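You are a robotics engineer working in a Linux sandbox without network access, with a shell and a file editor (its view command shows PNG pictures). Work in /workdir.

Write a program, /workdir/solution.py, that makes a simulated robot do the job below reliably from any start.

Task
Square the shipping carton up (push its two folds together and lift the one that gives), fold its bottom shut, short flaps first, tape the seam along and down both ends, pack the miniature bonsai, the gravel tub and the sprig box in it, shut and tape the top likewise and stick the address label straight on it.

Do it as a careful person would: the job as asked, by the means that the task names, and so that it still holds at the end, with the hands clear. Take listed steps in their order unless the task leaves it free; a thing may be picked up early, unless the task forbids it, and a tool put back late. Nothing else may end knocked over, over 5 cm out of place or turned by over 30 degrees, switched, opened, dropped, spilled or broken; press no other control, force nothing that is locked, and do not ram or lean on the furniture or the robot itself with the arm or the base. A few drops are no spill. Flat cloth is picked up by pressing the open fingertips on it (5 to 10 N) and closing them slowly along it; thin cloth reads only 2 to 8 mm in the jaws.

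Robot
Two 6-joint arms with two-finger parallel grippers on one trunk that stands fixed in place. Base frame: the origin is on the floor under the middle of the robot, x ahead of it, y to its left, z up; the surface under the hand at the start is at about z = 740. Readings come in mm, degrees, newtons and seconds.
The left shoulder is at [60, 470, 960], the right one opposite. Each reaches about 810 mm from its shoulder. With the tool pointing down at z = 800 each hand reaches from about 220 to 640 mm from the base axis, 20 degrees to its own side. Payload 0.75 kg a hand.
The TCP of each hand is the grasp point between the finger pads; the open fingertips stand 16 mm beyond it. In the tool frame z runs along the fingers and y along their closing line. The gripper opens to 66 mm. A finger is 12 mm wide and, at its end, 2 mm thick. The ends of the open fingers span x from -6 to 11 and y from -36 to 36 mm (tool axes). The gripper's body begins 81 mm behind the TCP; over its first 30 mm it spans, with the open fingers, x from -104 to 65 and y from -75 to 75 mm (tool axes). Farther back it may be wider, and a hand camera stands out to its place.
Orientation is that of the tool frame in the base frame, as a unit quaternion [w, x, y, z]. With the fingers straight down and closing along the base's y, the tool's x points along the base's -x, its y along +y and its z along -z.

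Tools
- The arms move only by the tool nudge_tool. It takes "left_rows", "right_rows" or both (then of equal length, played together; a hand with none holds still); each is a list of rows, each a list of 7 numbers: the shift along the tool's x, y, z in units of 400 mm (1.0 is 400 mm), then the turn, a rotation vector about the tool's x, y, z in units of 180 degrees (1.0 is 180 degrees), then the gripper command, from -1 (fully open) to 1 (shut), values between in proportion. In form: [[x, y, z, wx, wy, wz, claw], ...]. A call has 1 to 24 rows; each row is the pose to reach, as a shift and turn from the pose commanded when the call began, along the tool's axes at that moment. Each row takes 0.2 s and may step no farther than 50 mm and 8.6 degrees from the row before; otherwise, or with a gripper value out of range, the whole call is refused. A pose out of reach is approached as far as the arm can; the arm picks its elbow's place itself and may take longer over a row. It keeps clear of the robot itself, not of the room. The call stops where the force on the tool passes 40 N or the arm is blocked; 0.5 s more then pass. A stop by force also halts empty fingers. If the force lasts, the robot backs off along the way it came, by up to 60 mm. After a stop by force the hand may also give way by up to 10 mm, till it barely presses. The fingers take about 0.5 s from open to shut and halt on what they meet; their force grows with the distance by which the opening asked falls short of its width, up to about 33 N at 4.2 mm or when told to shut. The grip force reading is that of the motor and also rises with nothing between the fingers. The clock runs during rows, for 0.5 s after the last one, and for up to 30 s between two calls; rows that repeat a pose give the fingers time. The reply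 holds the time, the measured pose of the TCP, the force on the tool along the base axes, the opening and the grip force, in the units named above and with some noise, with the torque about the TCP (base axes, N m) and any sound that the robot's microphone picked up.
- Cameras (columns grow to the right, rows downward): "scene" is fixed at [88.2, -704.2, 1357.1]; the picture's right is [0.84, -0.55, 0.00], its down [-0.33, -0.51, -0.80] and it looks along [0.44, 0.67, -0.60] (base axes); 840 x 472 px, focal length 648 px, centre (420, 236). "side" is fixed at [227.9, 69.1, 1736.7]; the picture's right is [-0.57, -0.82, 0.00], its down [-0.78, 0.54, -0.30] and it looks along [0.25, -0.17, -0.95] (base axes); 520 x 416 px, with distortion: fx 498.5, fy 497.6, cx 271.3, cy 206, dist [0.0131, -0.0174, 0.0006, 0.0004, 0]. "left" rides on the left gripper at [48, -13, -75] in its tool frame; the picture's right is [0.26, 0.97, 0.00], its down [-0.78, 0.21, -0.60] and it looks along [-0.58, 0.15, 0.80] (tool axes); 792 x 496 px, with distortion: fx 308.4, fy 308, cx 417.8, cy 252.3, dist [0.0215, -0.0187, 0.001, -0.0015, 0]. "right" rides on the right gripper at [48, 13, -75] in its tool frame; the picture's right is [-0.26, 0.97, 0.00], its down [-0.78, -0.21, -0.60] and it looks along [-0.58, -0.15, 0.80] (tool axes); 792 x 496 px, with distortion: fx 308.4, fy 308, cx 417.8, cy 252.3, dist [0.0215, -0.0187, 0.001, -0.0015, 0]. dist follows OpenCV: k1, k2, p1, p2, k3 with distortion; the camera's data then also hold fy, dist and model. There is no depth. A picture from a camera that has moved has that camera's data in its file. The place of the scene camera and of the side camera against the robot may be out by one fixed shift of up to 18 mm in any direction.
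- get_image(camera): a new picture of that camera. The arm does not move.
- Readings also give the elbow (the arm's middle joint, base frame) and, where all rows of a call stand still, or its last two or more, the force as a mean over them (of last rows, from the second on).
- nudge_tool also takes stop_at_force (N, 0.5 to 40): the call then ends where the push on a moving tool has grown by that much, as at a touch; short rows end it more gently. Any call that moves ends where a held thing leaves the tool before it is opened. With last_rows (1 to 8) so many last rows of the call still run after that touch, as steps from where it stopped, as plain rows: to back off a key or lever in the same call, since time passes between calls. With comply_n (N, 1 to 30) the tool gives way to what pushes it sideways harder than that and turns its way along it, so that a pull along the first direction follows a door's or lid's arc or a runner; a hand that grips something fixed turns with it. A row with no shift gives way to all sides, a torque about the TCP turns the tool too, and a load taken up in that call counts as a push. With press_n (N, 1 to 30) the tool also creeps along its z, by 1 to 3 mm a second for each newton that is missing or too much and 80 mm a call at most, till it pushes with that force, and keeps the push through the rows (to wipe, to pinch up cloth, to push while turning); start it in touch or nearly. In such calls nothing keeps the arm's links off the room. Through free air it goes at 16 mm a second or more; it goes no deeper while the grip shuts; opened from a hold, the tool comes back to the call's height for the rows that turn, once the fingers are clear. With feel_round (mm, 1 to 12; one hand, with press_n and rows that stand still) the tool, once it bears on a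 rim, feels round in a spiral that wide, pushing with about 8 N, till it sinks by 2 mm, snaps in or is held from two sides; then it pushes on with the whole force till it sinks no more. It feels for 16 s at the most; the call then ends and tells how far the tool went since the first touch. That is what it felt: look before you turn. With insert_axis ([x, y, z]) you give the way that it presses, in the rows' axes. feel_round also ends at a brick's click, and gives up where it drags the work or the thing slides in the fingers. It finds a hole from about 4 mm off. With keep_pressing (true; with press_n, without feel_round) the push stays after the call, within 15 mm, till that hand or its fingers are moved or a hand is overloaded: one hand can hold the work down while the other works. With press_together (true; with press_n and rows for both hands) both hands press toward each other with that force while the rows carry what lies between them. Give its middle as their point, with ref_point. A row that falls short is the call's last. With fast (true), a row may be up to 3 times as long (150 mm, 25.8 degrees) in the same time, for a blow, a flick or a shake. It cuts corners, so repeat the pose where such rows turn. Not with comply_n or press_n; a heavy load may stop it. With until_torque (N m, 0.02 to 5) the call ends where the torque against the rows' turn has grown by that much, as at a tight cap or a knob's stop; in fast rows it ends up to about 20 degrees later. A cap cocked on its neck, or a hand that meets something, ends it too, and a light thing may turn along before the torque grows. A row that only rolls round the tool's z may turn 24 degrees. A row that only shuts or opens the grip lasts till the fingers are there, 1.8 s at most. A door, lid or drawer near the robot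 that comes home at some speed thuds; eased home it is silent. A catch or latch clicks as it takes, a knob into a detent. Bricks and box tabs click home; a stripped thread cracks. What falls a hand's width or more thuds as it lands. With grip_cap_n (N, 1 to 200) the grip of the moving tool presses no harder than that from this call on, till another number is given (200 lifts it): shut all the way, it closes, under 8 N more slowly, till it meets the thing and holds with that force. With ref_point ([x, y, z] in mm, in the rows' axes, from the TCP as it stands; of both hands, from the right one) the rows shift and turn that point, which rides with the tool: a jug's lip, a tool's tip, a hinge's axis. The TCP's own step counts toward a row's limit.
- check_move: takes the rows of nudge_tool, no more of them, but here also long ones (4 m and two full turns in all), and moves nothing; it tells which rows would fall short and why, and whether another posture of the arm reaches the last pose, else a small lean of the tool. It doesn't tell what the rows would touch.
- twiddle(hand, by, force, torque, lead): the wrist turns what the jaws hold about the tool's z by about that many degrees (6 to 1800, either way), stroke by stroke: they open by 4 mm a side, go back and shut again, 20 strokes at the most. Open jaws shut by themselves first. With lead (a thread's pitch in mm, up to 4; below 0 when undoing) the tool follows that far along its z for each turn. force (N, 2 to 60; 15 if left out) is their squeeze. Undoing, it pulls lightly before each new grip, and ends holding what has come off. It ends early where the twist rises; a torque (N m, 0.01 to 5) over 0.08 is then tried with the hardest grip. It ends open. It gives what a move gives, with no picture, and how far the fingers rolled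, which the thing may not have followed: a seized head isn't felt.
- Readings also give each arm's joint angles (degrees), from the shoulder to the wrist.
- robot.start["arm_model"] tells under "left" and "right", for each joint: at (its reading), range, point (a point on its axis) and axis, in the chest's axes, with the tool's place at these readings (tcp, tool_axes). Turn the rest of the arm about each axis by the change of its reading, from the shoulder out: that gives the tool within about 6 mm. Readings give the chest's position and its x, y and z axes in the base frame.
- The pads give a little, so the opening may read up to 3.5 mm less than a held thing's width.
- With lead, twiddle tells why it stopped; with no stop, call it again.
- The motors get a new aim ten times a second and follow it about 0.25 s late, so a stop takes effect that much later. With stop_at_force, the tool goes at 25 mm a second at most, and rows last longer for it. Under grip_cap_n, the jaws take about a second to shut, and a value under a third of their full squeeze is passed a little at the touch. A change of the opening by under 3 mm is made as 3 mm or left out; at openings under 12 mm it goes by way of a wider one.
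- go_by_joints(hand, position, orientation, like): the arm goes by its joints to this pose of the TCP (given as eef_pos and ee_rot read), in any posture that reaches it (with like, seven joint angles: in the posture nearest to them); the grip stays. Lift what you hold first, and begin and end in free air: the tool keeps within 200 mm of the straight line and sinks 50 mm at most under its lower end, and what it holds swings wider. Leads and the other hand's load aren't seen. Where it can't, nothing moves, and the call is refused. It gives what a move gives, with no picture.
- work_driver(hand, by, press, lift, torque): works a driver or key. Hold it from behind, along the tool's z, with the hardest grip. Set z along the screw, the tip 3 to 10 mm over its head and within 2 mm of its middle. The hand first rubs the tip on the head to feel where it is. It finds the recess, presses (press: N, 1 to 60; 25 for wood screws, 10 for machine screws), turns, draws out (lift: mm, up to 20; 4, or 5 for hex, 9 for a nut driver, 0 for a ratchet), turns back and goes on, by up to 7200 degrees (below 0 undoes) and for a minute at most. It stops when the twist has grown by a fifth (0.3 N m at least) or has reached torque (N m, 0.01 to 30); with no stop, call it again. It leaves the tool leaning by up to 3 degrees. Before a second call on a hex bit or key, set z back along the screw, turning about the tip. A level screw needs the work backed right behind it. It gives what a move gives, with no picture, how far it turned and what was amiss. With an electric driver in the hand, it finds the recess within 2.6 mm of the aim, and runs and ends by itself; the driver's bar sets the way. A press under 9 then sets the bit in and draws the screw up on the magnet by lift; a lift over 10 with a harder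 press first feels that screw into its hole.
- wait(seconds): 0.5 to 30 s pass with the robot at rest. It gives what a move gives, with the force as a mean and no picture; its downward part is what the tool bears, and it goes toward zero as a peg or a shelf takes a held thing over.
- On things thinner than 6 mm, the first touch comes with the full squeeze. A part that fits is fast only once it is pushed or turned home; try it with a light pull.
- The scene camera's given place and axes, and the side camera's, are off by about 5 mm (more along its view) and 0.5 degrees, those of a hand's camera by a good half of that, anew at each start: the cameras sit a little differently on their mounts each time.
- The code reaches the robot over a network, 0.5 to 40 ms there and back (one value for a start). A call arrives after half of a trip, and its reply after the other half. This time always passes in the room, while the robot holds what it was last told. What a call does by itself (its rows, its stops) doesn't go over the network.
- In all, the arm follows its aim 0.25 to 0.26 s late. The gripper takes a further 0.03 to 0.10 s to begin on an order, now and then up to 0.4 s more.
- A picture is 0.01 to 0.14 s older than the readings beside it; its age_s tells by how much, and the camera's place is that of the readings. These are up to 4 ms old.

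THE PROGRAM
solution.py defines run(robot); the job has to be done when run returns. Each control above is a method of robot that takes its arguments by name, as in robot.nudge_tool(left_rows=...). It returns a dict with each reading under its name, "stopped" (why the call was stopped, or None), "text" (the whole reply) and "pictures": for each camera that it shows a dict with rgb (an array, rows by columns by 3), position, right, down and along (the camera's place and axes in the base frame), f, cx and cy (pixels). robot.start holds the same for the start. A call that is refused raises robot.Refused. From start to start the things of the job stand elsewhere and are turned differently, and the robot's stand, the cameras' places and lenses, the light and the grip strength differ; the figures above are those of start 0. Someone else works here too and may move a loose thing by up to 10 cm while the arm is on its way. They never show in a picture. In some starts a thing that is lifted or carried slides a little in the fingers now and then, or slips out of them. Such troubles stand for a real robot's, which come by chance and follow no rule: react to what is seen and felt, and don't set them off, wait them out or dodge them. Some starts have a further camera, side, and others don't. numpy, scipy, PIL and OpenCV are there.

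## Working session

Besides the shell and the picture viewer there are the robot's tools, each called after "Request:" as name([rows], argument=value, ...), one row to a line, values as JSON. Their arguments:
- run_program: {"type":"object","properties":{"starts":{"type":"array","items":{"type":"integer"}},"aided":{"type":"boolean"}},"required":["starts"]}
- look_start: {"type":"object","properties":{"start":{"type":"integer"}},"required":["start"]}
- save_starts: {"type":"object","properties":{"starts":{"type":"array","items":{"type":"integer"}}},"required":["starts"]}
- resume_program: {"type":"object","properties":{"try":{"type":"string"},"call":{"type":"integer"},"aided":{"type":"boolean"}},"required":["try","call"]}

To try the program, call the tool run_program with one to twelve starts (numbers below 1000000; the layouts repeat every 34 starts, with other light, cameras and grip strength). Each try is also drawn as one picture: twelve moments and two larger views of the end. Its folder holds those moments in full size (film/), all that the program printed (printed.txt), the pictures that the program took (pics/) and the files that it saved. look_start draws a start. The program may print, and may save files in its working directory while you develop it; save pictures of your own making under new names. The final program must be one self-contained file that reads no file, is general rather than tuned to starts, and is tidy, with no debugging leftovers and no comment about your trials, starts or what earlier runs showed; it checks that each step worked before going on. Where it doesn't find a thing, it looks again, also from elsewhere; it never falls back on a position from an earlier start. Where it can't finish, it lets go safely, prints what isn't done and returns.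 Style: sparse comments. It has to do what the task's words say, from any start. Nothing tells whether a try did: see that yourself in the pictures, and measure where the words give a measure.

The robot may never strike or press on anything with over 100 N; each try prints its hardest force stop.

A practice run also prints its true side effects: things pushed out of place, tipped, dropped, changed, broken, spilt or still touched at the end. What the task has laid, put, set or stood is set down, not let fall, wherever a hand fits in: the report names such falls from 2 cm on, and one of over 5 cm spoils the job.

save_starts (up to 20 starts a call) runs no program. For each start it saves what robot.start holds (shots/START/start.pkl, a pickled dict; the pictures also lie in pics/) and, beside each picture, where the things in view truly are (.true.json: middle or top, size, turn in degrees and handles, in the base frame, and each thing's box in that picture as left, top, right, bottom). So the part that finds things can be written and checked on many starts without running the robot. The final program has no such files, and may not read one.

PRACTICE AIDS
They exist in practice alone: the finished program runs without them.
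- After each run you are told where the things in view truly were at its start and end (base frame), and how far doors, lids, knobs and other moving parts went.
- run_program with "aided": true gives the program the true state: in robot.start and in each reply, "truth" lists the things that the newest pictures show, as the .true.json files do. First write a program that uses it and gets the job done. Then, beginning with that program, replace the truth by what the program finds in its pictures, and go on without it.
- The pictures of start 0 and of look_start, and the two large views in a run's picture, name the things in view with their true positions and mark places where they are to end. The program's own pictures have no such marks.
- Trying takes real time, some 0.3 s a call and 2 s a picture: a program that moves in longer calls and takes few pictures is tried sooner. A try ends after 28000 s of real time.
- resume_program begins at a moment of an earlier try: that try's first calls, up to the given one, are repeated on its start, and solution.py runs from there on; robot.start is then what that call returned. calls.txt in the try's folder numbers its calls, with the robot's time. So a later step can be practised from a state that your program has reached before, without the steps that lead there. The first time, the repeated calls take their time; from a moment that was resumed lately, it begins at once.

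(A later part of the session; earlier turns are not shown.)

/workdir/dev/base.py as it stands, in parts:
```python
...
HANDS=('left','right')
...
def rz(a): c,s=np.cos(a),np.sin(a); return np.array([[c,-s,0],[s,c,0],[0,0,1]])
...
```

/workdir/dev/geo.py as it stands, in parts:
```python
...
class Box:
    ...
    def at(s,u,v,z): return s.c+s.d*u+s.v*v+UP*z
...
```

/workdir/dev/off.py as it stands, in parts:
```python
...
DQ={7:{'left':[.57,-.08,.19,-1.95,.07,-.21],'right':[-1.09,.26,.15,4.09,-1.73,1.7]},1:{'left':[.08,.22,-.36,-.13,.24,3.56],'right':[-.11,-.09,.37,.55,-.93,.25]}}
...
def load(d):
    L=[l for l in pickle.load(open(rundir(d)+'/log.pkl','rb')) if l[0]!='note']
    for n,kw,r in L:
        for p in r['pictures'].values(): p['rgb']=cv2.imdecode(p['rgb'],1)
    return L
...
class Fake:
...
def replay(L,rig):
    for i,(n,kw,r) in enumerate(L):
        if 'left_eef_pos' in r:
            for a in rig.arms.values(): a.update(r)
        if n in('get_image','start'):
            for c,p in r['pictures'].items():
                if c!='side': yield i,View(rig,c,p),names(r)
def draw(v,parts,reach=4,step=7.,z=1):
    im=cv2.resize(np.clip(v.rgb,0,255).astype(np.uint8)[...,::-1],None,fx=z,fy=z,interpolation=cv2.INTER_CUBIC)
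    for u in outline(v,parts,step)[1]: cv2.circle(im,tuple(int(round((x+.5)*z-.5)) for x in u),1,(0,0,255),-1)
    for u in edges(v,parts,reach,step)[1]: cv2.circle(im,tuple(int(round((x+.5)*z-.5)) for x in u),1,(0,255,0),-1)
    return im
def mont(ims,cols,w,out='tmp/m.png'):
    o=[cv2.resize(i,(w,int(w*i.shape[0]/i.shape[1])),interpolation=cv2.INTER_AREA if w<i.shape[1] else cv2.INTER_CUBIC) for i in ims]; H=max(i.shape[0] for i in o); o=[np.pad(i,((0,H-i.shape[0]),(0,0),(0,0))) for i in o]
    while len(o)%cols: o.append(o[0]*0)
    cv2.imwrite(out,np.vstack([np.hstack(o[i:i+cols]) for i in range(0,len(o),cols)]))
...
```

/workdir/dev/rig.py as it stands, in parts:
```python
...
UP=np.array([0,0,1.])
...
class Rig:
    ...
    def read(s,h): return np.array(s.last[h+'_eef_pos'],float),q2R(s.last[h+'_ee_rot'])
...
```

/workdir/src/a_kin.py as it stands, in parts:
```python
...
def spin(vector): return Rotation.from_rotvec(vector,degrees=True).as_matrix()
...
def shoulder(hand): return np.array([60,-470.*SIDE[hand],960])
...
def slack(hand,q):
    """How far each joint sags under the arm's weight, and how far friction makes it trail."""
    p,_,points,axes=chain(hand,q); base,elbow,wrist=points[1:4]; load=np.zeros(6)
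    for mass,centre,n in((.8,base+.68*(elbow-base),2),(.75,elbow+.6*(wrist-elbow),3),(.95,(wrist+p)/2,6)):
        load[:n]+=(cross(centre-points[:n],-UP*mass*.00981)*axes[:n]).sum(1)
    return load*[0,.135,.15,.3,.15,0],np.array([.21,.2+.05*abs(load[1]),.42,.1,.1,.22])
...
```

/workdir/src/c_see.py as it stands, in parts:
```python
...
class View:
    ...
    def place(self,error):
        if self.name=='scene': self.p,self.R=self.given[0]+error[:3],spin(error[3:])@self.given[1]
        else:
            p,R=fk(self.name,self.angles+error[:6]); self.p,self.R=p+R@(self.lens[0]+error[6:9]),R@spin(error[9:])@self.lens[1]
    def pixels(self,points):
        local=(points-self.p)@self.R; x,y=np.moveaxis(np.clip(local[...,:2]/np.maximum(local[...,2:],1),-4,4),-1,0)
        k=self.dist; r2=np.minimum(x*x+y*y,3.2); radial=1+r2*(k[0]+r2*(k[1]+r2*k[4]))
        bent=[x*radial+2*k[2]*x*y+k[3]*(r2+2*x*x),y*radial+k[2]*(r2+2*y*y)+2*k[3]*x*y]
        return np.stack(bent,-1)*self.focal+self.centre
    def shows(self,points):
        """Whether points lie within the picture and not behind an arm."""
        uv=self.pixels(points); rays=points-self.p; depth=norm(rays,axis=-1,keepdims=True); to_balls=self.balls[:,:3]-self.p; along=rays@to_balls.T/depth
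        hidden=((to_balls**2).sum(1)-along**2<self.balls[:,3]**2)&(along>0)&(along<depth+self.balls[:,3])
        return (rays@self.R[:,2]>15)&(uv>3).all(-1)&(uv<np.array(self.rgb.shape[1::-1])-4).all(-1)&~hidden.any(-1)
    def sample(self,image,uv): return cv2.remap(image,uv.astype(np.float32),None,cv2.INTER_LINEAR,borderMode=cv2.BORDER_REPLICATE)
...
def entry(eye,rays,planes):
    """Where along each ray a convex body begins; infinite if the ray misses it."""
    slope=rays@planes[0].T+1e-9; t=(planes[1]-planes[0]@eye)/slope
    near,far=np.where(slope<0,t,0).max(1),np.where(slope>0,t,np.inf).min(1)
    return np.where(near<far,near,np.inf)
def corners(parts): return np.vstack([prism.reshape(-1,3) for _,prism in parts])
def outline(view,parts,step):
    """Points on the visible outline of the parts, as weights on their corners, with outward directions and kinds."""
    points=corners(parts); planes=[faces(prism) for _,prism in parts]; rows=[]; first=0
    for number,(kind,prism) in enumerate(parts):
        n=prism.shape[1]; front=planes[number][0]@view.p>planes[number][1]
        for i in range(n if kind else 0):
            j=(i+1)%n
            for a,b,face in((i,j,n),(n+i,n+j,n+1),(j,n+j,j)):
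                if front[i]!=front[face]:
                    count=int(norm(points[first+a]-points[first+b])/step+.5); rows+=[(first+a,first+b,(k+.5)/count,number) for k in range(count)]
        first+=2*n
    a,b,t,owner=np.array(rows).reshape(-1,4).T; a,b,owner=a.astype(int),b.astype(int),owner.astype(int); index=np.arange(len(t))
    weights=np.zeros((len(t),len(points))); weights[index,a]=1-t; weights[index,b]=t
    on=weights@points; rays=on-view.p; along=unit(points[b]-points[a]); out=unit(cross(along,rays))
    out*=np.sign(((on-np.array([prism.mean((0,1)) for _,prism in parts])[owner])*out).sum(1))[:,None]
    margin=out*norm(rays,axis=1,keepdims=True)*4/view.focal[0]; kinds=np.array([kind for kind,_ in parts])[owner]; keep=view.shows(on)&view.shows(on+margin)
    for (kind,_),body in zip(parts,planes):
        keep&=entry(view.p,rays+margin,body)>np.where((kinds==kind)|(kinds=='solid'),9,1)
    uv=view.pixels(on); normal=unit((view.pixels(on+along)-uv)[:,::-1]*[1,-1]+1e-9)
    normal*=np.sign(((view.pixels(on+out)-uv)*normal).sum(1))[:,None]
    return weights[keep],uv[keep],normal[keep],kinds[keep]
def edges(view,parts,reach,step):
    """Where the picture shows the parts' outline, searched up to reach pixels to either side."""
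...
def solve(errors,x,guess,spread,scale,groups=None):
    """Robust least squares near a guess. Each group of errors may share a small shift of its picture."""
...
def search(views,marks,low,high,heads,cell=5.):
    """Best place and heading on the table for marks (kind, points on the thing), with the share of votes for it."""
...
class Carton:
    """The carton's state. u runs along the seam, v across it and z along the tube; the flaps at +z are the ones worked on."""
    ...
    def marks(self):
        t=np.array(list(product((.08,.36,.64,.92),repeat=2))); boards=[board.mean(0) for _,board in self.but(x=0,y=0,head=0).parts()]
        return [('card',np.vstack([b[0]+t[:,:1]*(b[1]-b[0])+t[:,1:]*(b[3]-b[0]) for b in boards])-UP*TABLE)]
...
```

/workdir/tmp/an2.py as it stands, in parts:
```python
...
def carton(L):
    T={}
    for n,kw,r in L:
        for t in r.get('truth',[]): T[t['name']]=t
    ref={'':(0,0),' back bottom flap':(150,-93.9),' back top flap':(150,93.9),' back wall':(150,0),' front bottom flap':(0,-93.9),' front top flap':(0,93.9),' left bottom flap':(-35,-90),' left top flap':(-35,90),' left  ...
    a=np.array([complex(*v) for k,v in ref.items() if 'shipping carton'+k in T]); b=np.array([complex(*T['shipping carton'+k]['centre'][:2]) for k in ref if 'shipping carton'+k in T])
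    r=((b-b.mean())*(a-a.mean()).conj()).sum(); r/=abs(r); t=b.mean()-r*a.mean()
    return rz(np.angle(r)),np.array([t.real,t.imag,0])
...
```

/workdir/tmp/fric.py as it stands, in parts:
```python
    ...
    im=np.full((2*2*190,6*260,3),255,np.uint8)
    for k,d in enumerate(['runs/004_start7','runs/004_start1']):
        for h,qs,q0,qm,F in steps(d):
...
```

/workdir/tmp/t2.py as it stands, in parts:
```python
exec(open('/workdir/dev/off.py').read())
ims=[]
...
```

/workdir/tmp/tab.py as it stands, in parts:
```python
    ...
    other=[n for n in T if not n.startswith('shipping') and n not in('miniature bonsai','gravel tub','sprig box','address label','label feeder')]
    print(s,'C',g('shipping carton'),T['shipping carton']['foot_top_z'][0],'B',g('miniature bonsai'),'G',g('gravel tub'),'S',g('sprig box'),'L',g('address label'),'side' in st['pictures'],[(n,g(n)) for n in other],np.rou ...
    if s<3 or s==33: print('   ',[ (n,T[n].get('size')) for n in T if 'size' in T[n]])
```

View /workdir/tmp/m.png

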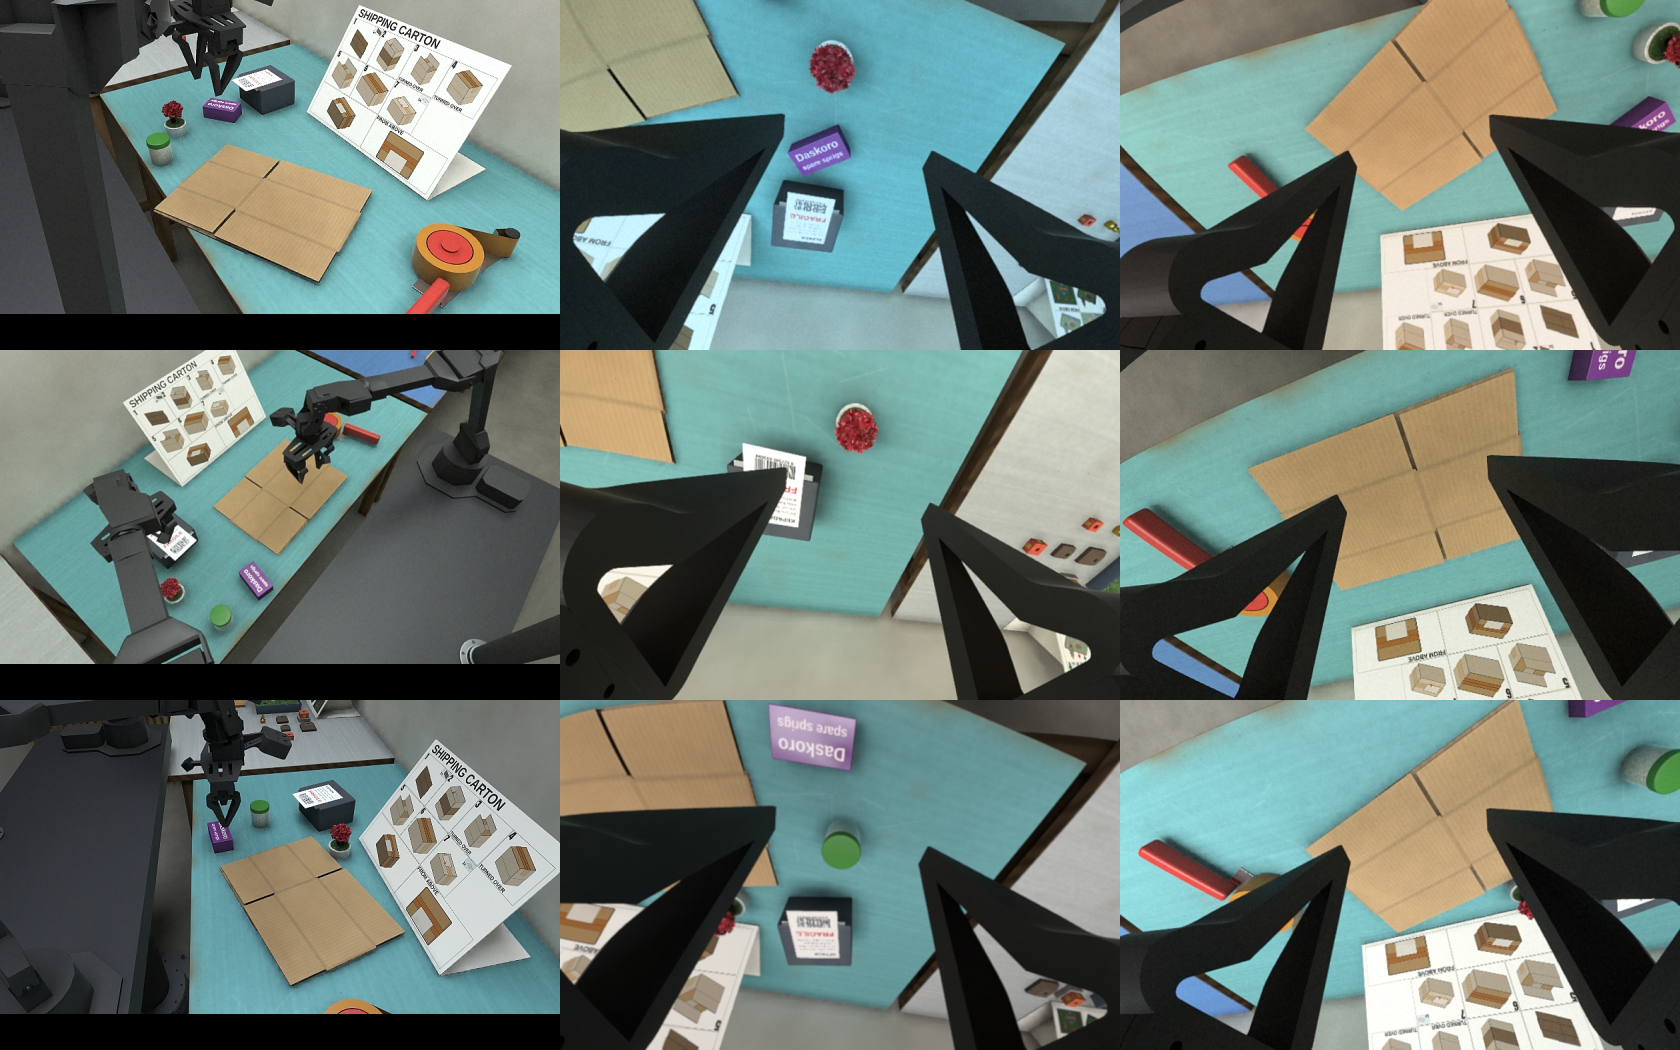

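```bash
cd /workdir && cat > src/d_find.py <<'E'

#: Finding things
def calibrate(rig,views,carton,reaches=(70,40,20,10,5,4)):
    """Learns the joints' offsets and the cameras' errors from many views of the flat carton."""
    share={'scene':slice(3,9),'left':slice(9,21),'right':slice(21,33)}; guess=np.r_[carton.x,carton.y,carton.head,np.zeros(30)]
    spread=[40,40,10,12,12,12,.5,.5,.5,*[1,.4,.4,3,2,3,2.5,2.5,2.5,.35,.35,.35]*2]
    x=np.r_[guess[:3],rig.scene_error,*(np.r_[arm.offset,arm.mount] for arm in rig.arms.values())]
    def state(x):
        for view in views: view.place(x[share[view.name]])
        return carton.but(x=x[0],y=x[1],head=x[2])
    for reach in reaches:
        parts=state(x).parts(); seen=[edges(view,parts,reach,9.) for view in views]
        def errors(x):
            points=corners(state(x).parts())
            return np.concatenate([((view.pixels(weights@points)-uv)*normal).sum(1) for view,(weights,uv,normal,_) in zip(views,seen)])
        x,left,doubt=solve(errors,x,guess,spread,max(1.2,reach/3))
    rig.scene_error=x[share['scene']]
    for hand,arm in rig.arms.items(): arm.offset,arm.mount=np.split(x[share[hand]],2); arm.goal=None
    DBG('calibrated',np.median(np.abs(left)),x[:9],x[9:21],x[21:],doubt[[0,1,2,*range(9,15),*range(21,27)]]*100)
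    return state(x),(np.abs(left)<1.5).sum()/sum(s[3] for s in seen)
E
cat > tmp/t3.py <<'E'
exec(open('/workdir/dev/off.py').read())
np.set_printoptions(precision=2)
def DBG(*a): print(*a,sep='\n  ')
for run,s in(('004_start7',7),('004_start1',1)):
    L=load(run); 
    for n in (22,7):
        rig=Rig(Fake(L[0][2])); A=[(i,v,T) for i,v,T in replay(L,rig)]; T=A[0][2]['carton']
        V=[v for i,v,_ in A if i==0]; C=Carton(0,0,0,2,True); x,sh=search(V,C.marks(),(280,-340),(640,120),range(-130,-29,5),8); C=C.but(x=x[0],y=x[1],head=x[2])
        V=V[:0]+[v for v in V if v.name=='scene']+[v for i,v,_ in A if i and v.name=='left'][:n]+[v for i,v,_ in A if i and v.name=='right'][:n]
        t=time.time(); C,q=calibrate(rig,V,C); print(n,q,T['centre'],T['yaw'],time.time()-t,DQ[s])
E
python3 tmp/t3.py
```

```text
calibrated
  0.44917087655059507
  [453.31 -48.37 -89.64 -10.14   1.81  -6.21  -0.01   0.42   0.34]
  [ 0.   -0.    0.21 -2.06  0.21 -0.32  0.9  -1.57  0.05  0.11  0.19  0.03]
  [-0.86 -0.04  0.04  4.09 -2.06  2.19 -3.97  0.11  2.79 -0.02 -0.23  0.01]
  [44.5  39.31  7.59  3.66  4.34  4.8   2.01  2.75 35.26  4.44  6.63  5.25  1.92  2.82 35.31]
22 0.7228140257434532 [450.0, -55.0, 742.0] -90.0 3.837963104248047 {'left': [0.57, -0.08, 0.19, -1.95, 0.07, -0.21], 'right': [-1.09, 0.26, 0.15, 4.09, -1.73, 1.7]}
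calibrated
  0.42202769358823
  [452.47 -48.2  -89.8  -10.42   2.28  -5.69   0.03   0.42   0.24]
  [ 0.09  0.13  0.09 -2.09  0.28 -0.4   1.52 -1.54 -0.99  0.11  0.12  0.02]
  [-0.84  0.1  -0.02  4.08 -2.    2.39 -3.87  0.17  1.05 -0.08 -0.25  0.01]
  [98.56 95.88 16.14  9.06  9.08 11.36  3.96  8.47 37.74  8.6  12.17 11.26  4.4   5.85 37.96]
7 0.7745901639344263 [450.0, -55.0, 742.0] -90.0 1.3197927474975586 {'left': [0.57, -0.08, 0.19, -1.95, 0.07, -0.21], 'right': [-1.09, 0.26, 0.15, 4.09, -1.73, 1.7]}
calibrated
  0.4492417944329128
  [424.03 -90.08 -95.11  -0.88   8.32 -10.49  -0.98   0.05  -0.25]
  [-0.05  0.22 -0.38 -0.18  0.23  4.41  0.52 -2.64  0.16 -0.1  -0.31 -0.02]
  [-0.09  0.13  0.06  0.54 -0.98  0.36 -1.71 -3.26  1.38  0.2  -0.35  0.05]
  [42.3  40.99  7.07  3.07  4.51  5.65  1.99  3.39 35.24  5.16  7.08  5.25  2.    2.88 35.36]
22 0.7110282832712125 [423.0, -92.0, 742.0] -95.0 3.5844597816467285 {'left': [0.08, 0.22, -0.36, -0.13, 0.24, 3.56], 'right': [-0.11, -0.09, 0.37, 0.55, -0.93, 0.25]}
calibrated
  0.45276082426823994
  [424.23 -89.   -95.2   -1.34  10.1  -10.65  -0.98   0.06  -0.33]
  [-0.06  0.14 -0.2  -0.19  0.17  4.25 -0.13 -2.66 -0.6  -0.13 -0.2  -0.01]
  [-0.1   0.12  0.07  0.53 -1.    0.58 -2.35 -3.31  0.8   0.13 -0.2   0.05]
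  [114.82 102.95  17.58   9.67  11.53  14.1    5.83   8.3   38.5   11.18  14.48  12.4    4.74   6.34  38.84]
7 0.7305389221556886 [423.0, -92.0, 742.0] -95.0 1.3479249477386475 {'left': [0.08, 0.22, -0.36, -0.13, 0.24, 3.56], 'right': [-0.11, -0.09, 0.37, 0.55, -0.93, 0.25]}
```

```bash
cd /workdir && cat > tmp/t3.py <<'E'
exec(open('/workdir/dev/off.py').read())
np.set_printoptions(precision=2)
L=load('004_start7'); rig=Rig(Fake(L[0][2])); A=[(i,v,T) for i,v,T in replay(L,rig)]; T=A[0][2]['carton']
C=Carton(450,-55,-90,2,True); n=22
V=[v for i,v,_ in A if i==0 and v.name=='scene']+[v for i,v,_ in A if i and v.name=='left'][:n]+[v for i,v,_ in A if i and v.name=='right'][:n]
C,q=calibrate(rig,V,C)
P=corners(Carton(0,0,0,2,True).parts()); print(P.min(0),P.max(0))
mont([draw(V[k],C.parts(),z=2) for k in(1,5,25,30)],2,850)
E
python3 tmp/t3.py
```

```text
[-110.12 -132.    740.  ] [260.03 132.   752.23]
```

View /workdir/tmp/m.png

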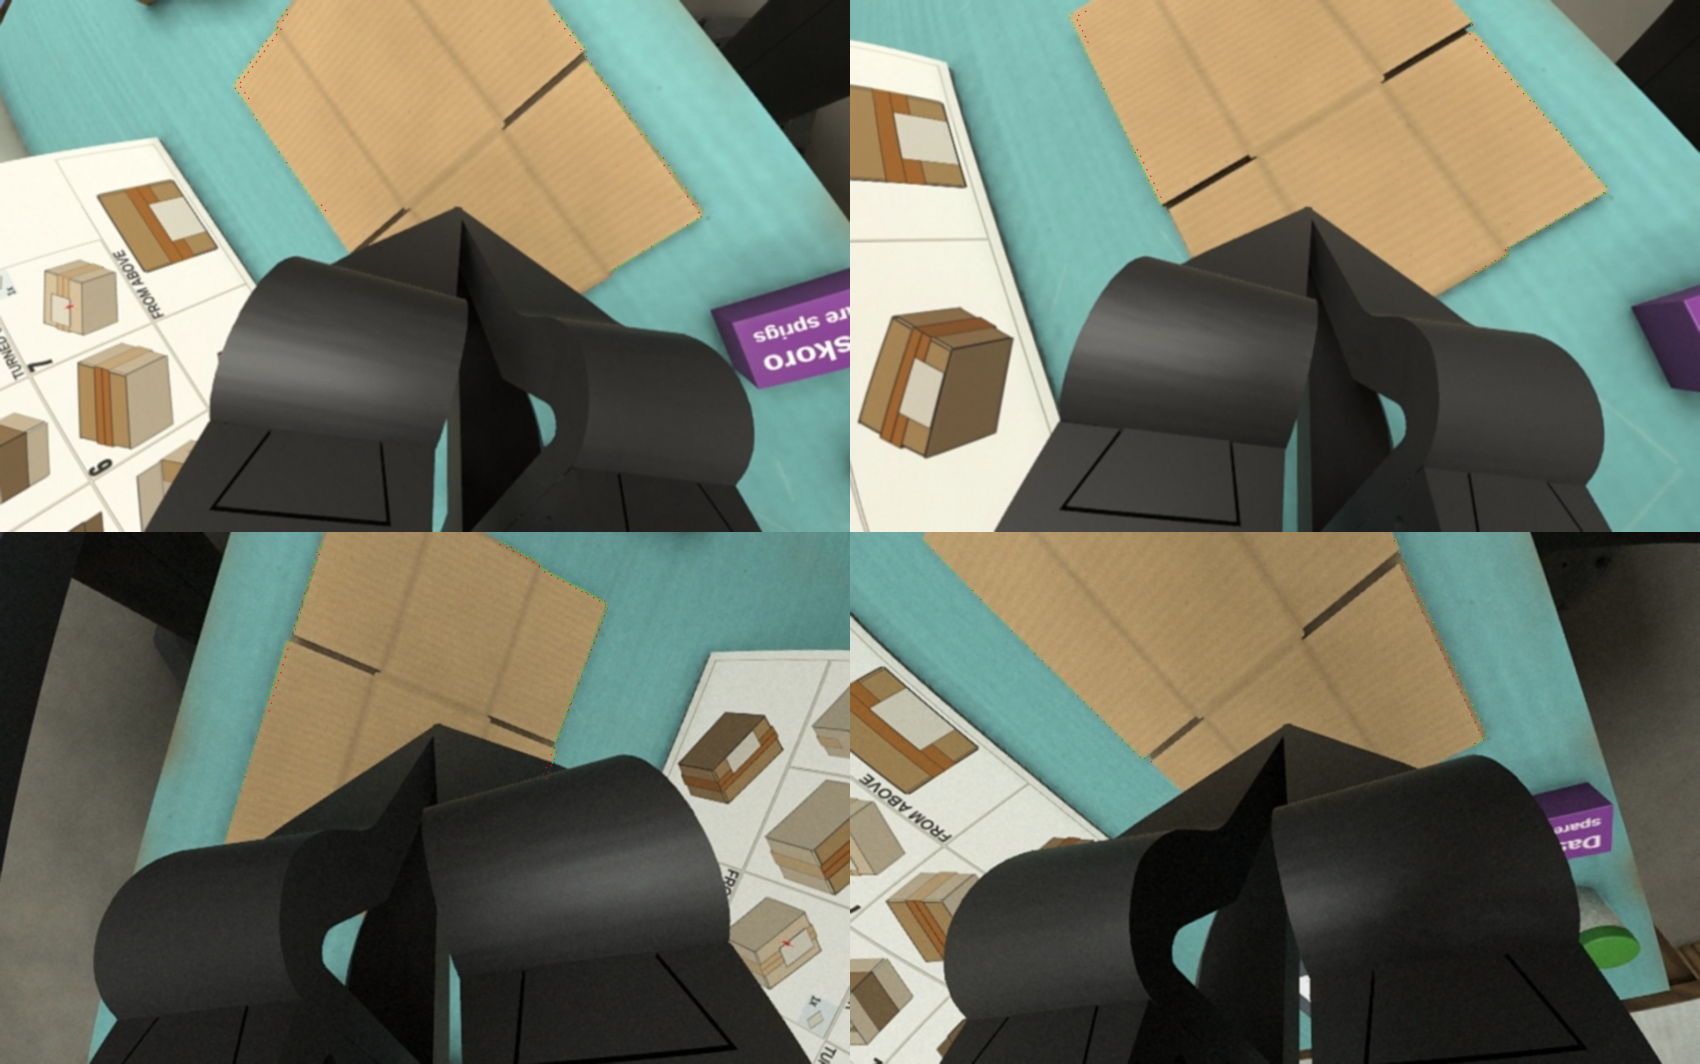

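```bash
cd /workdir && cat >> tmp/t3.py <<'E'
U,W=np.meshgrid(np.arange(-125,275,.25),np.arange(145,-145,-.25))
G=C.at(0,0,0)+U[...,None]*C.d+W[...,None]*C.v+UP*(7+np.interp(U,[-110,40,260],[0,5.2,5.2]))[...,None]
acc=[]
for v in V[1:]:
    if abs(v.R[2,2])<.6: continue
    uv=v.pixels(G); im=v.sample(v.rgb,uv); ok=cv2.resize(v.shows(G[::8,::8]).astype(np.uint8),im.shape[1::-1],interpolation=0)>0
    im[~ok]=np.nan; acc.append(im.astype(np.float16))
im=np.nanmedian(np.array(acc[::2]),0).astype(np.float32); im=np.nan_to_num(im).astype(np.uint8)[...,::-1].copy()
for _,b in Carton(0,0,0,2,True).parts():
    for ring in b: cv2.polylines(im,[np.round(np.c_[(ring[:,0]+125)*4,(145-ring[:,1])*4]).astype(np.int32)],True,(0,0,255),1)
cv2.imwrite('tmp/m.png',im)
v=V[30]; on=np.array([C.at(u,132,12) for u in range(-100,260,40)]+[C.at(260,w,12) for w in range(-120,130,40)]); print(v.shows(on),v.pixels(on).T)
E
python3 tmp/t3.py 2>&1 | grep -v Warn
```

```text
[-110.12 -132.    740.  ] [260.03 132.   752.23]
[False False False False  True  True  True  True  True False False False False False False False] [[ 364.54  341.64  316.62  289.16  258.87  225.39  188.46  148.2   105.7   254.24  213.14  180.72  148.44  115.59   90.13   69.77]
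 [ 302.5   279.84  255.16  228.12  198.35  165.44  129.04   89.03   46.08 -400.28 -290.55 -203.98 -143.08  -96.63  -50.97   -8.99]]
```

View /workdir/tmp/m.png

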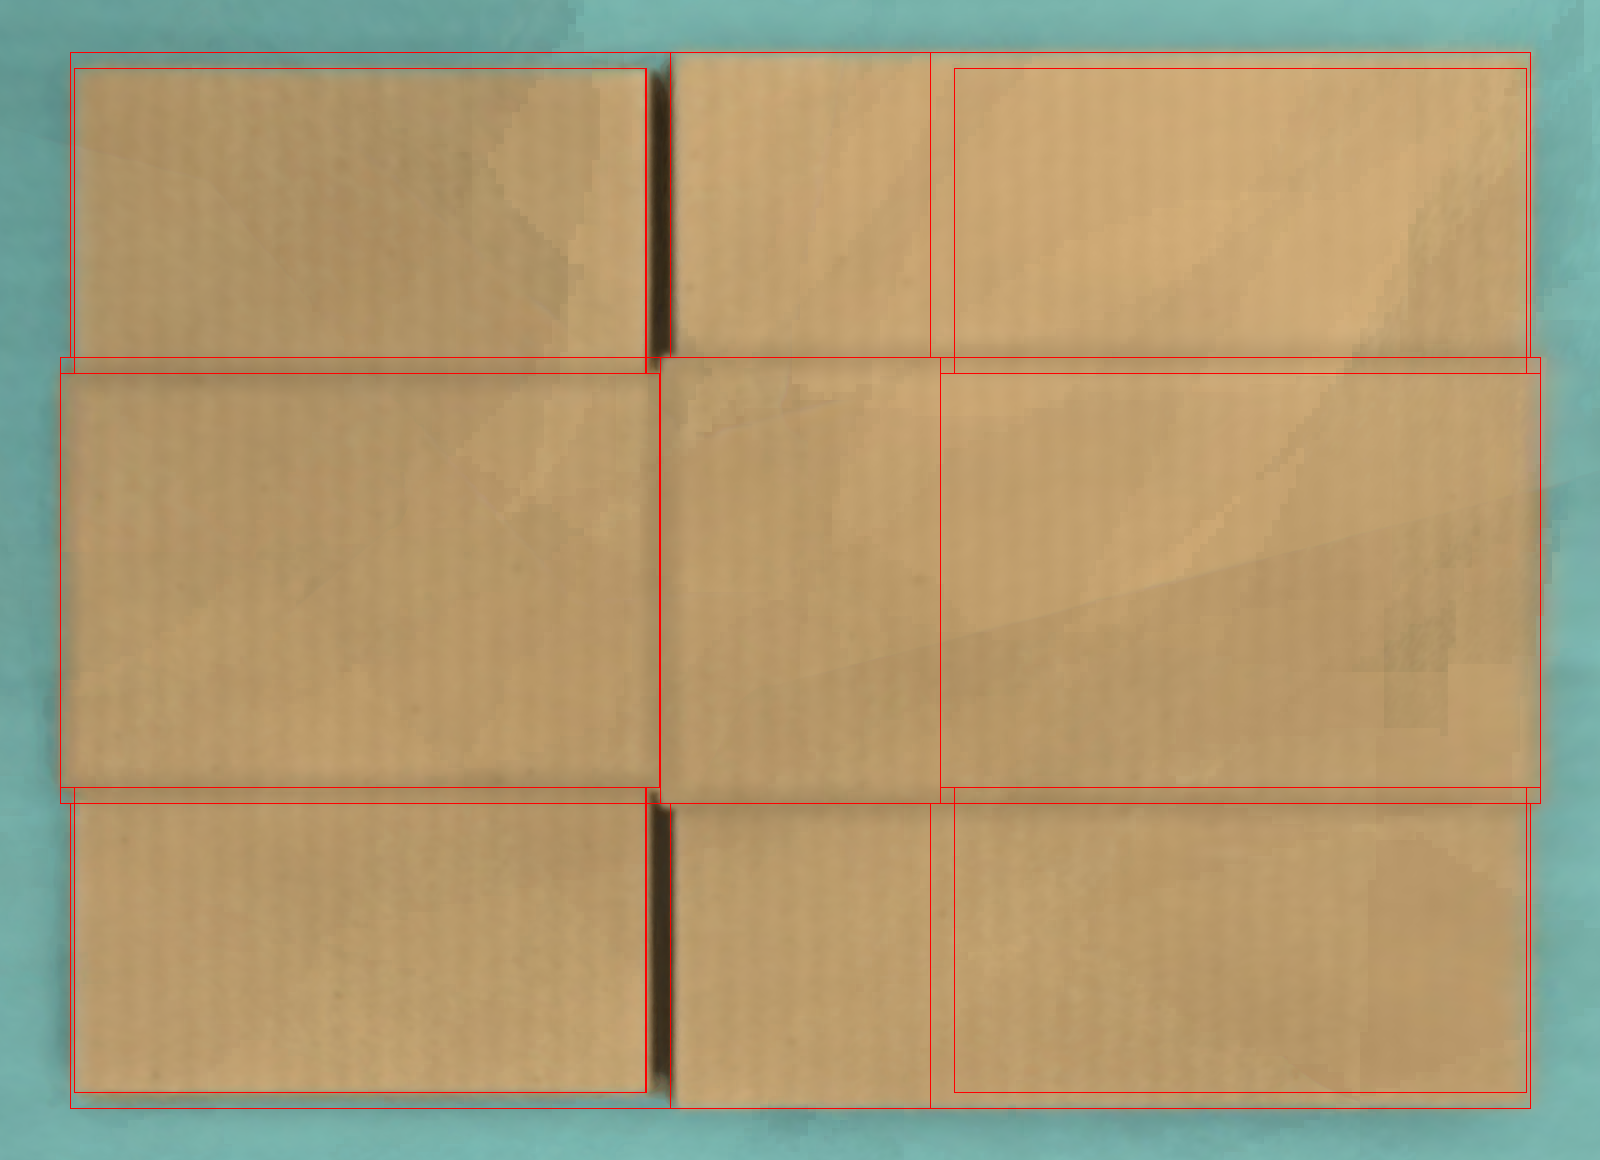

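```bash
cd /workdir && cat > tmp/t4.py <<'E'
exec(open('/workdir/dev/off.py').read())
np.set_printoptions(precision=2)
for run in('004_start7','004_start1'):
  L=load(run); rig=Rig(Fake(L[0][2])); A=[(i,v,T) for i,v,T in replay(L,rig)]; T=A[0][2]['carton']; print(L[0][2]['chest position'],L[0][2]['chest axes'])
  C=Carton(*T['centre'][:2],T['yaw'],2,True); n=22
  V=[v for i,v,_ in A if i==0 and v.name=='scene']+[v for i,v,_ in A if i and v.name=='left'][:n]+[v for i,v,_ in A if i and v.name=='right'][:n]
  C,q=calibrate(rig,V,C); parts=C.parts(); rows=[]
  for v in V[1:]:
    w,uv,nm,_=edges(v,parts,5,7.); P=w@corners(parts); e=((uv-v.pixels(P))*nm).sum(1)*norm(P-v.p,axis=1)/308; l=(P-C.at(0,0,0))@rz(C.head)
    rows.append(np.c_[l,e,np.full(len(e),v.name=='left')])
  r=np.vstack(rows)
  for name,m in dict(Awall=(r[:,0]<-108.5),Aflap=(r[:,0]>-108.5)&(r[:,0]<-105)&(abs(r[:,1])<126),Cwall=r[:,0]>258.5,Cflap=(r[:,0]<258.5)&(r[:,0]>255)&(abs(r[:,1])<126),nearL=(r[:,1]<-127)&(r[:,0]<38),nearR=(r[:,1]<-127)&(r[:,0]>42),farL=(r[:,1]>127)&(r[:,0]<38),farR=(r[:,1]>127)&(r[:,0]>42)).items():
    print(name,*[f'z{z}:{k.sum()}:{np.median(r[k,3]):.1f}' for z in sorted(set(np.round(r[m,2]/3.5))) for k in [m&(np.round(r[:,2]/3.5)==z)] if k.sum()>5])
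E
python3 tmp/t4.py 2>&1 | grep -v Warn
```

```text
[0.0, -0.1, 960.0] [[1.0, 0.0, 0.0], [0.0, 1.0, 0.0], [0.0, 0.0, 1.0]]
Awall z0.0:69:0.7 z1.0:268:2.4 z2.0:221:-0.1
Aflap z0.0:75:-1.3 z1.0:374:1.6 z2.0:370:0.0
Cwall z2.0:137:4.1 z3.0:178:0.5
Cflap z2.0:209:4.6 z3.0:265:0.2
nearL z0.0:111:0.3 z1.0:470:-0.3 z2.0:94:0.2 z3.0:281:0.1
nearR z0.0:80:0.0 z1.0:137:2.8 z2.0:132:0.0 z3.0:442:-0.2
farL z0.0:6:-1.5 z1.0:364:0.2 z2.0:125:-0.1 z3.0:234:-0.3
farR z1.0:58:3.3 z2.0:30:6.4 z3.0:653:-0.1
[-0.0, 0.1, 960.1] [[1.0, 0.0, 0.0], [0.0, 1.0, 0.0], [0.0, 0.0, 1.0]]
Awall z0.0:80:0.6 z1.0:256:2.8 z2.0:204:-0.2
Aflap z0.0:75:-1.2 z1.0:322:2.3 z2.0:338:0.1
Cwall z2.0:148:4.0 z3.0:194:0.5
Cflap z2.0:232:4.6 z3.0:285:0.1
nearL z0.0:97:-0.0 z1.0:437:-0.3 z2.0:93:1.0 z3.0:276:0.3
nearR z0.0:67:-0.0 z1.0:158:2.9 z2.0:138:-0.2 z3.0:507:-0.1
farL z1.0:404:0.3 z2.0:113:-0.4 z3.0:275:-0.2
farR z1.0:60:3.7 z2.0:20:6.2 z3.0:666:-0.2
```

```bash
cd /workdir && python3 - <<'E'
s=open('src/c_see.py').read()
s=s.replace("""    for (kind,_),body in zip(parts,planes):
        keep&=entry(view.p,rays+margin,body)>np.where((kinds==kind)|(kinds=='solid'),9,1)
""","""    probes=np.vstack([rays+margin*t for t in(.12,.5,1)])
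    for (kind,_),body in zip(parts,planes):
        keep&=entry(view.p,probes,body).reshape(3,-1).min(0)>np.where((kinds==kind)|(kinds=='solid'),9,1)
""")
open('src/c_see.py','w').write(s)
E
sed -i 's/C,q=calibrate(rig,V,C); parts/C,q=calibrate(rig,V,C); print(C.x,C.y,C.head,T["centre"],T["yaw"],q,rig["left"].offset,rig["left"].mount,rig["right"].offset,rig["right"].mount); parts/' tmp/t4.py; python3 tmp/t4.py 2>&1 | grep -v Warn
```

```text
[0.0, -0.1, 960.0] [[1.0, 0.0, 0.0], [0.0, 1.0, 0.0], [0.0, 0.0, 1.0]]
453.24214707520736 -48.40397324138261 -89.61155994400809 [450.0, -55.0, 742.0] -90.0 0.9576121511833274 [ 0.01  0.06  0.14 -2.06  0.22 -0.32] [ 1.61 -2.06 -0.25  0.03  0.08  0.03] [-0.84 -0.03  0.02  4.09 -2.05  2.2 ] [-4.08 -0.08  2.55 -0.05 -0.22  0.01]
Awall z0.0:67:0.8 z1.0:21:0.8 z2.0:224:0.1
Aflap z0.0:74:-1.3 z1.0:115:0.1 z2.0:301:0.2
Cwall z3.0:176:0.5
Cflap z3.0:253:0.2
nearL z0.0:112:0.3 z1.0:390:-0.4 z2.0:19:0.1 z3.0:122:0.1
nearR z0.0:52:0.1 z2.0:75:-0.5 z3.0:437:-0.1
farL z1.0:188:-0.6 z2.0:63:-0.1 z3.0:201:-0.2
farR z3.0:656:-0.1
[-0.0, 0.1, 960.1] [[1.0, 0.0, 0.0], [0.0, 1.0, 0.0], [0.0, 0.0, 1.0]]
424.25311847472955 -90.16292206475167 -95.06483787769143 [423.0, -92.0, 742.0] -95.0 0.9625838333921638 [-0.06  0.2  -0.36 -0.18  0.21  4.37] [ 0.9  -2.63  0.24 -0.11 -0.37 -0.02] [-0.1   0.08  0.08  0.54 -0.99  0.34] [-2.2  -3.46  1.23  0.16 -0.27  0.05]
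Awall z0.0:71:0.9 z1.0:19:1.4 z2.0:203:0.1
Aflap z0.0:74:-0.9 z1.0:49:-0.1 z2.0:291:0.3
Cwall z3.0:192:0.6
Cflap z3.0:269:0.1
nearL z0.0:92:0.1 z1.0:366:-0.3 z2.0:16:0.3 z3.0:109:0.3
nearR z0.0:35:-0.1 z1.0:8:0.1 z2.0:100:-0.5 z3.0:505:-0.0
farL z1.0:209:-0.4 z2.0:61:-0.3 z3.0:216:-0.2
farR z3.0:674:-0.1
```

```bash
cd /workdir && cat > tmp/t4.py <<'E'
exec(open('/workdir/dev/off.py').read())
np.set_printoptions(precision=2)
for run in('004_start7','004_start1'):
  L=load(run); rig=Rig(Fake(L[0][2])); A=[(i,v,T) for i,v,T in replay(L,rig)]; T=A[0][2]['carton']
  C0=Carton(*T['centre'][:2],T['yaw'],2,True); n=22
  V=[v for i,v,_ in A if i==0 and v.name=='scene']+[v for i,v,_ in A if i and v.name=='left'][:n]+[v for i,v,_ in A if i and v.name=='right'][:n]
  C,q=calibrate(rig,V,C0)
  for h in HANDS:
    W=[v for v in V if v.name==h]; seen=[edges(v,C.parts(),3,9.) for v in W]; P=corners(C0.parts())
    def errors(x):
        out=[]
        for v,(w,uv,nm,_) in zip(W,seen):
            v.place(x[:12]+np.r_[slack(h,v.angles)[0]*x[17],np.zeros(6)]); M=spin([*x[15:17],0]); v.p=shoulder(h)+M@(v.p-shoulder(h))+x[12:15]; v.R=M@v.R; out.append(((v.pixels(w@P)-uv)*nm).sum(1))
        return np.concatenate(out)
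    for tag,ex in(('none',[1e-3]*6),('xy',[9,9]+[1e-3]*4),('xyz',[9,9,9]+[1e-3]*3),('tilt',[9,9,9,1,1,1e-3]),('all',[9,9,9,1,1,2])):
        x=np.r_[rig[h].offset,rig[h].mount,np.zeros(6)]
        for sc in(5,2,1.2,1.2): x,e,d=solve(errors,x,x*0,[1,1,1,3,2,3,2.5,2.5,2.5,.35,.35,.35]+ex,sc)
        print(h,tag,'%.3f'%np.abs(e).clip(0,2).mean(),x[:9],x[12:])
E
python3 tmp/t4.py 2>&1 | grep -v Warn
```

```text
left none 0.556 [ 0.55 -0.08  0.11 -2.04  0.05 -0.14  0.7  -2.41  2.39] [ 0. -0.  0.  0. -0. -0.]
left xy 0.407 [ 0.4   0.05  0.15 -2.06  0.22 -0.31  1.52 -2.08 -0.26] [ 0.24 -3.96  0.    0.   -0.    0.  ]
left xyz 0.400 [ 0.4   0.22  0.06 -2.07  0.21 -0.33  1.55 -1.99 -0.41] [ 0.27 -4.06  1.21  0.   -0.    0.  ]
left tilt 0.395 [ 0.46  0.06  0.12 -2.06  0.22 -0.27  1.51 -1.78 -0.18] [ 0.77 -3.82  1.12  0.12 -0.01  0.  ]
left all 0.392 [ 0.47 -0.01  0.13 -2.05  0.18 -0.27  1.49 -1.84 -0.35] [ 1.08 -3.94  1.07  0.03 -0.05  0.1 ]
right none 0.797 [-1.11  0.66  0.    4.13 -1.8   2.23 -2.14  0.03 -4.44] [-0. -0. -0. -0.  0.  0.]
right xy 0.409 [-1.22 -0.03  0.02  4.09 -2.05  2.22 -4.05 -0.07  2.53] [-5.93 -4.05 -0.   -0.   -0.   -0.  ]
right xyz 0.396 [-1.19 -0.23  0.11  4.08 -2.02  2.25 -4.02  0.04  2.5 ] [-5.72 -4.21 -1.36  0.   -0.   -0.  ]
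right tilt 0.393 [-1.19 -0.08  0.07  4.09 -2.03  2.26 -4.12  0.11  2.36] [-6.02 -4.4  -1.71  0.07 -0.12 -0.  ]
right all 0.392 [-1.19 -0.06  0.06  4.09 -2.03  2.26 -4.13  0.08  2.39] [-6.09 -4.43 -1.65  0.07 -0.12 -0.01]
left none 0.435 [ 0.07  0.17 -0.37 -0.15  0.15  4.54  0.89 -2.64  1.  ] [-0. -0. -0.  0. -0. -0.]
left xy 0.356 [-0.25  0.24 -0.39 -0.19  0.25  4.29  0.79 -2.4  -0.32] [-2.98 -3.61  0.    0.   -0.    0.  ]
left xyz 0.356 [-0.25  0.25 -0.39 -0.19  0.25  4.29  0.78 -2.39 -0.33] [-2.98 -3.61  0.07  0.   -0.    0.  ]
left tilt 0.345 [-0.15  0.03 -0.32 -0.16  0.28  4.39  0.66 -2.17 -0.13] [-2.25 -3.42 -0.08  0.19 -0.06  0.  ]
left all 0.345 [-0.14 -0.   -0.31 -0.16  0.27  4.39  0.66 -2.18 -0.15] [-2.16 -3.44 -0.12  0.18 -0.07  0.03]
right none 0.461 [-0.12  0.33  0.04  0.52 -0.92  0.33 -1.88 -2.97 -0.66] [-0. -0. -0. -0. -0.  0.]
right xy 0.403 [-0.29  0.16  0.06  0.5  -0.97  0.16 -2.48 -3.39  0.66] [-2.14 -0.04 -0.   -0.   -0.   -0.  ]
right xyz 0.388 [-0.31 -0.06  0.15  0.49 -0.93  0.15 -2.39 -3.19  0.69] [-2.3   0.1  -1.26  0.   -0.   -0.  ]
right tilt 0.335 [-0.04  0.28  0.1   0.53 -0.97  0.45 -2.95 -3.53  0.43] [-2.   -1.45 -2.12  0.02 -0.47  0.  ]
right all 0.335 [-0.04  0.21  0.13  0.54 -0.99  0.44 -2.92 -3.42  0.38] [-1.81 -1.36 -2.29  0.04 -0.49  0.06]
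```

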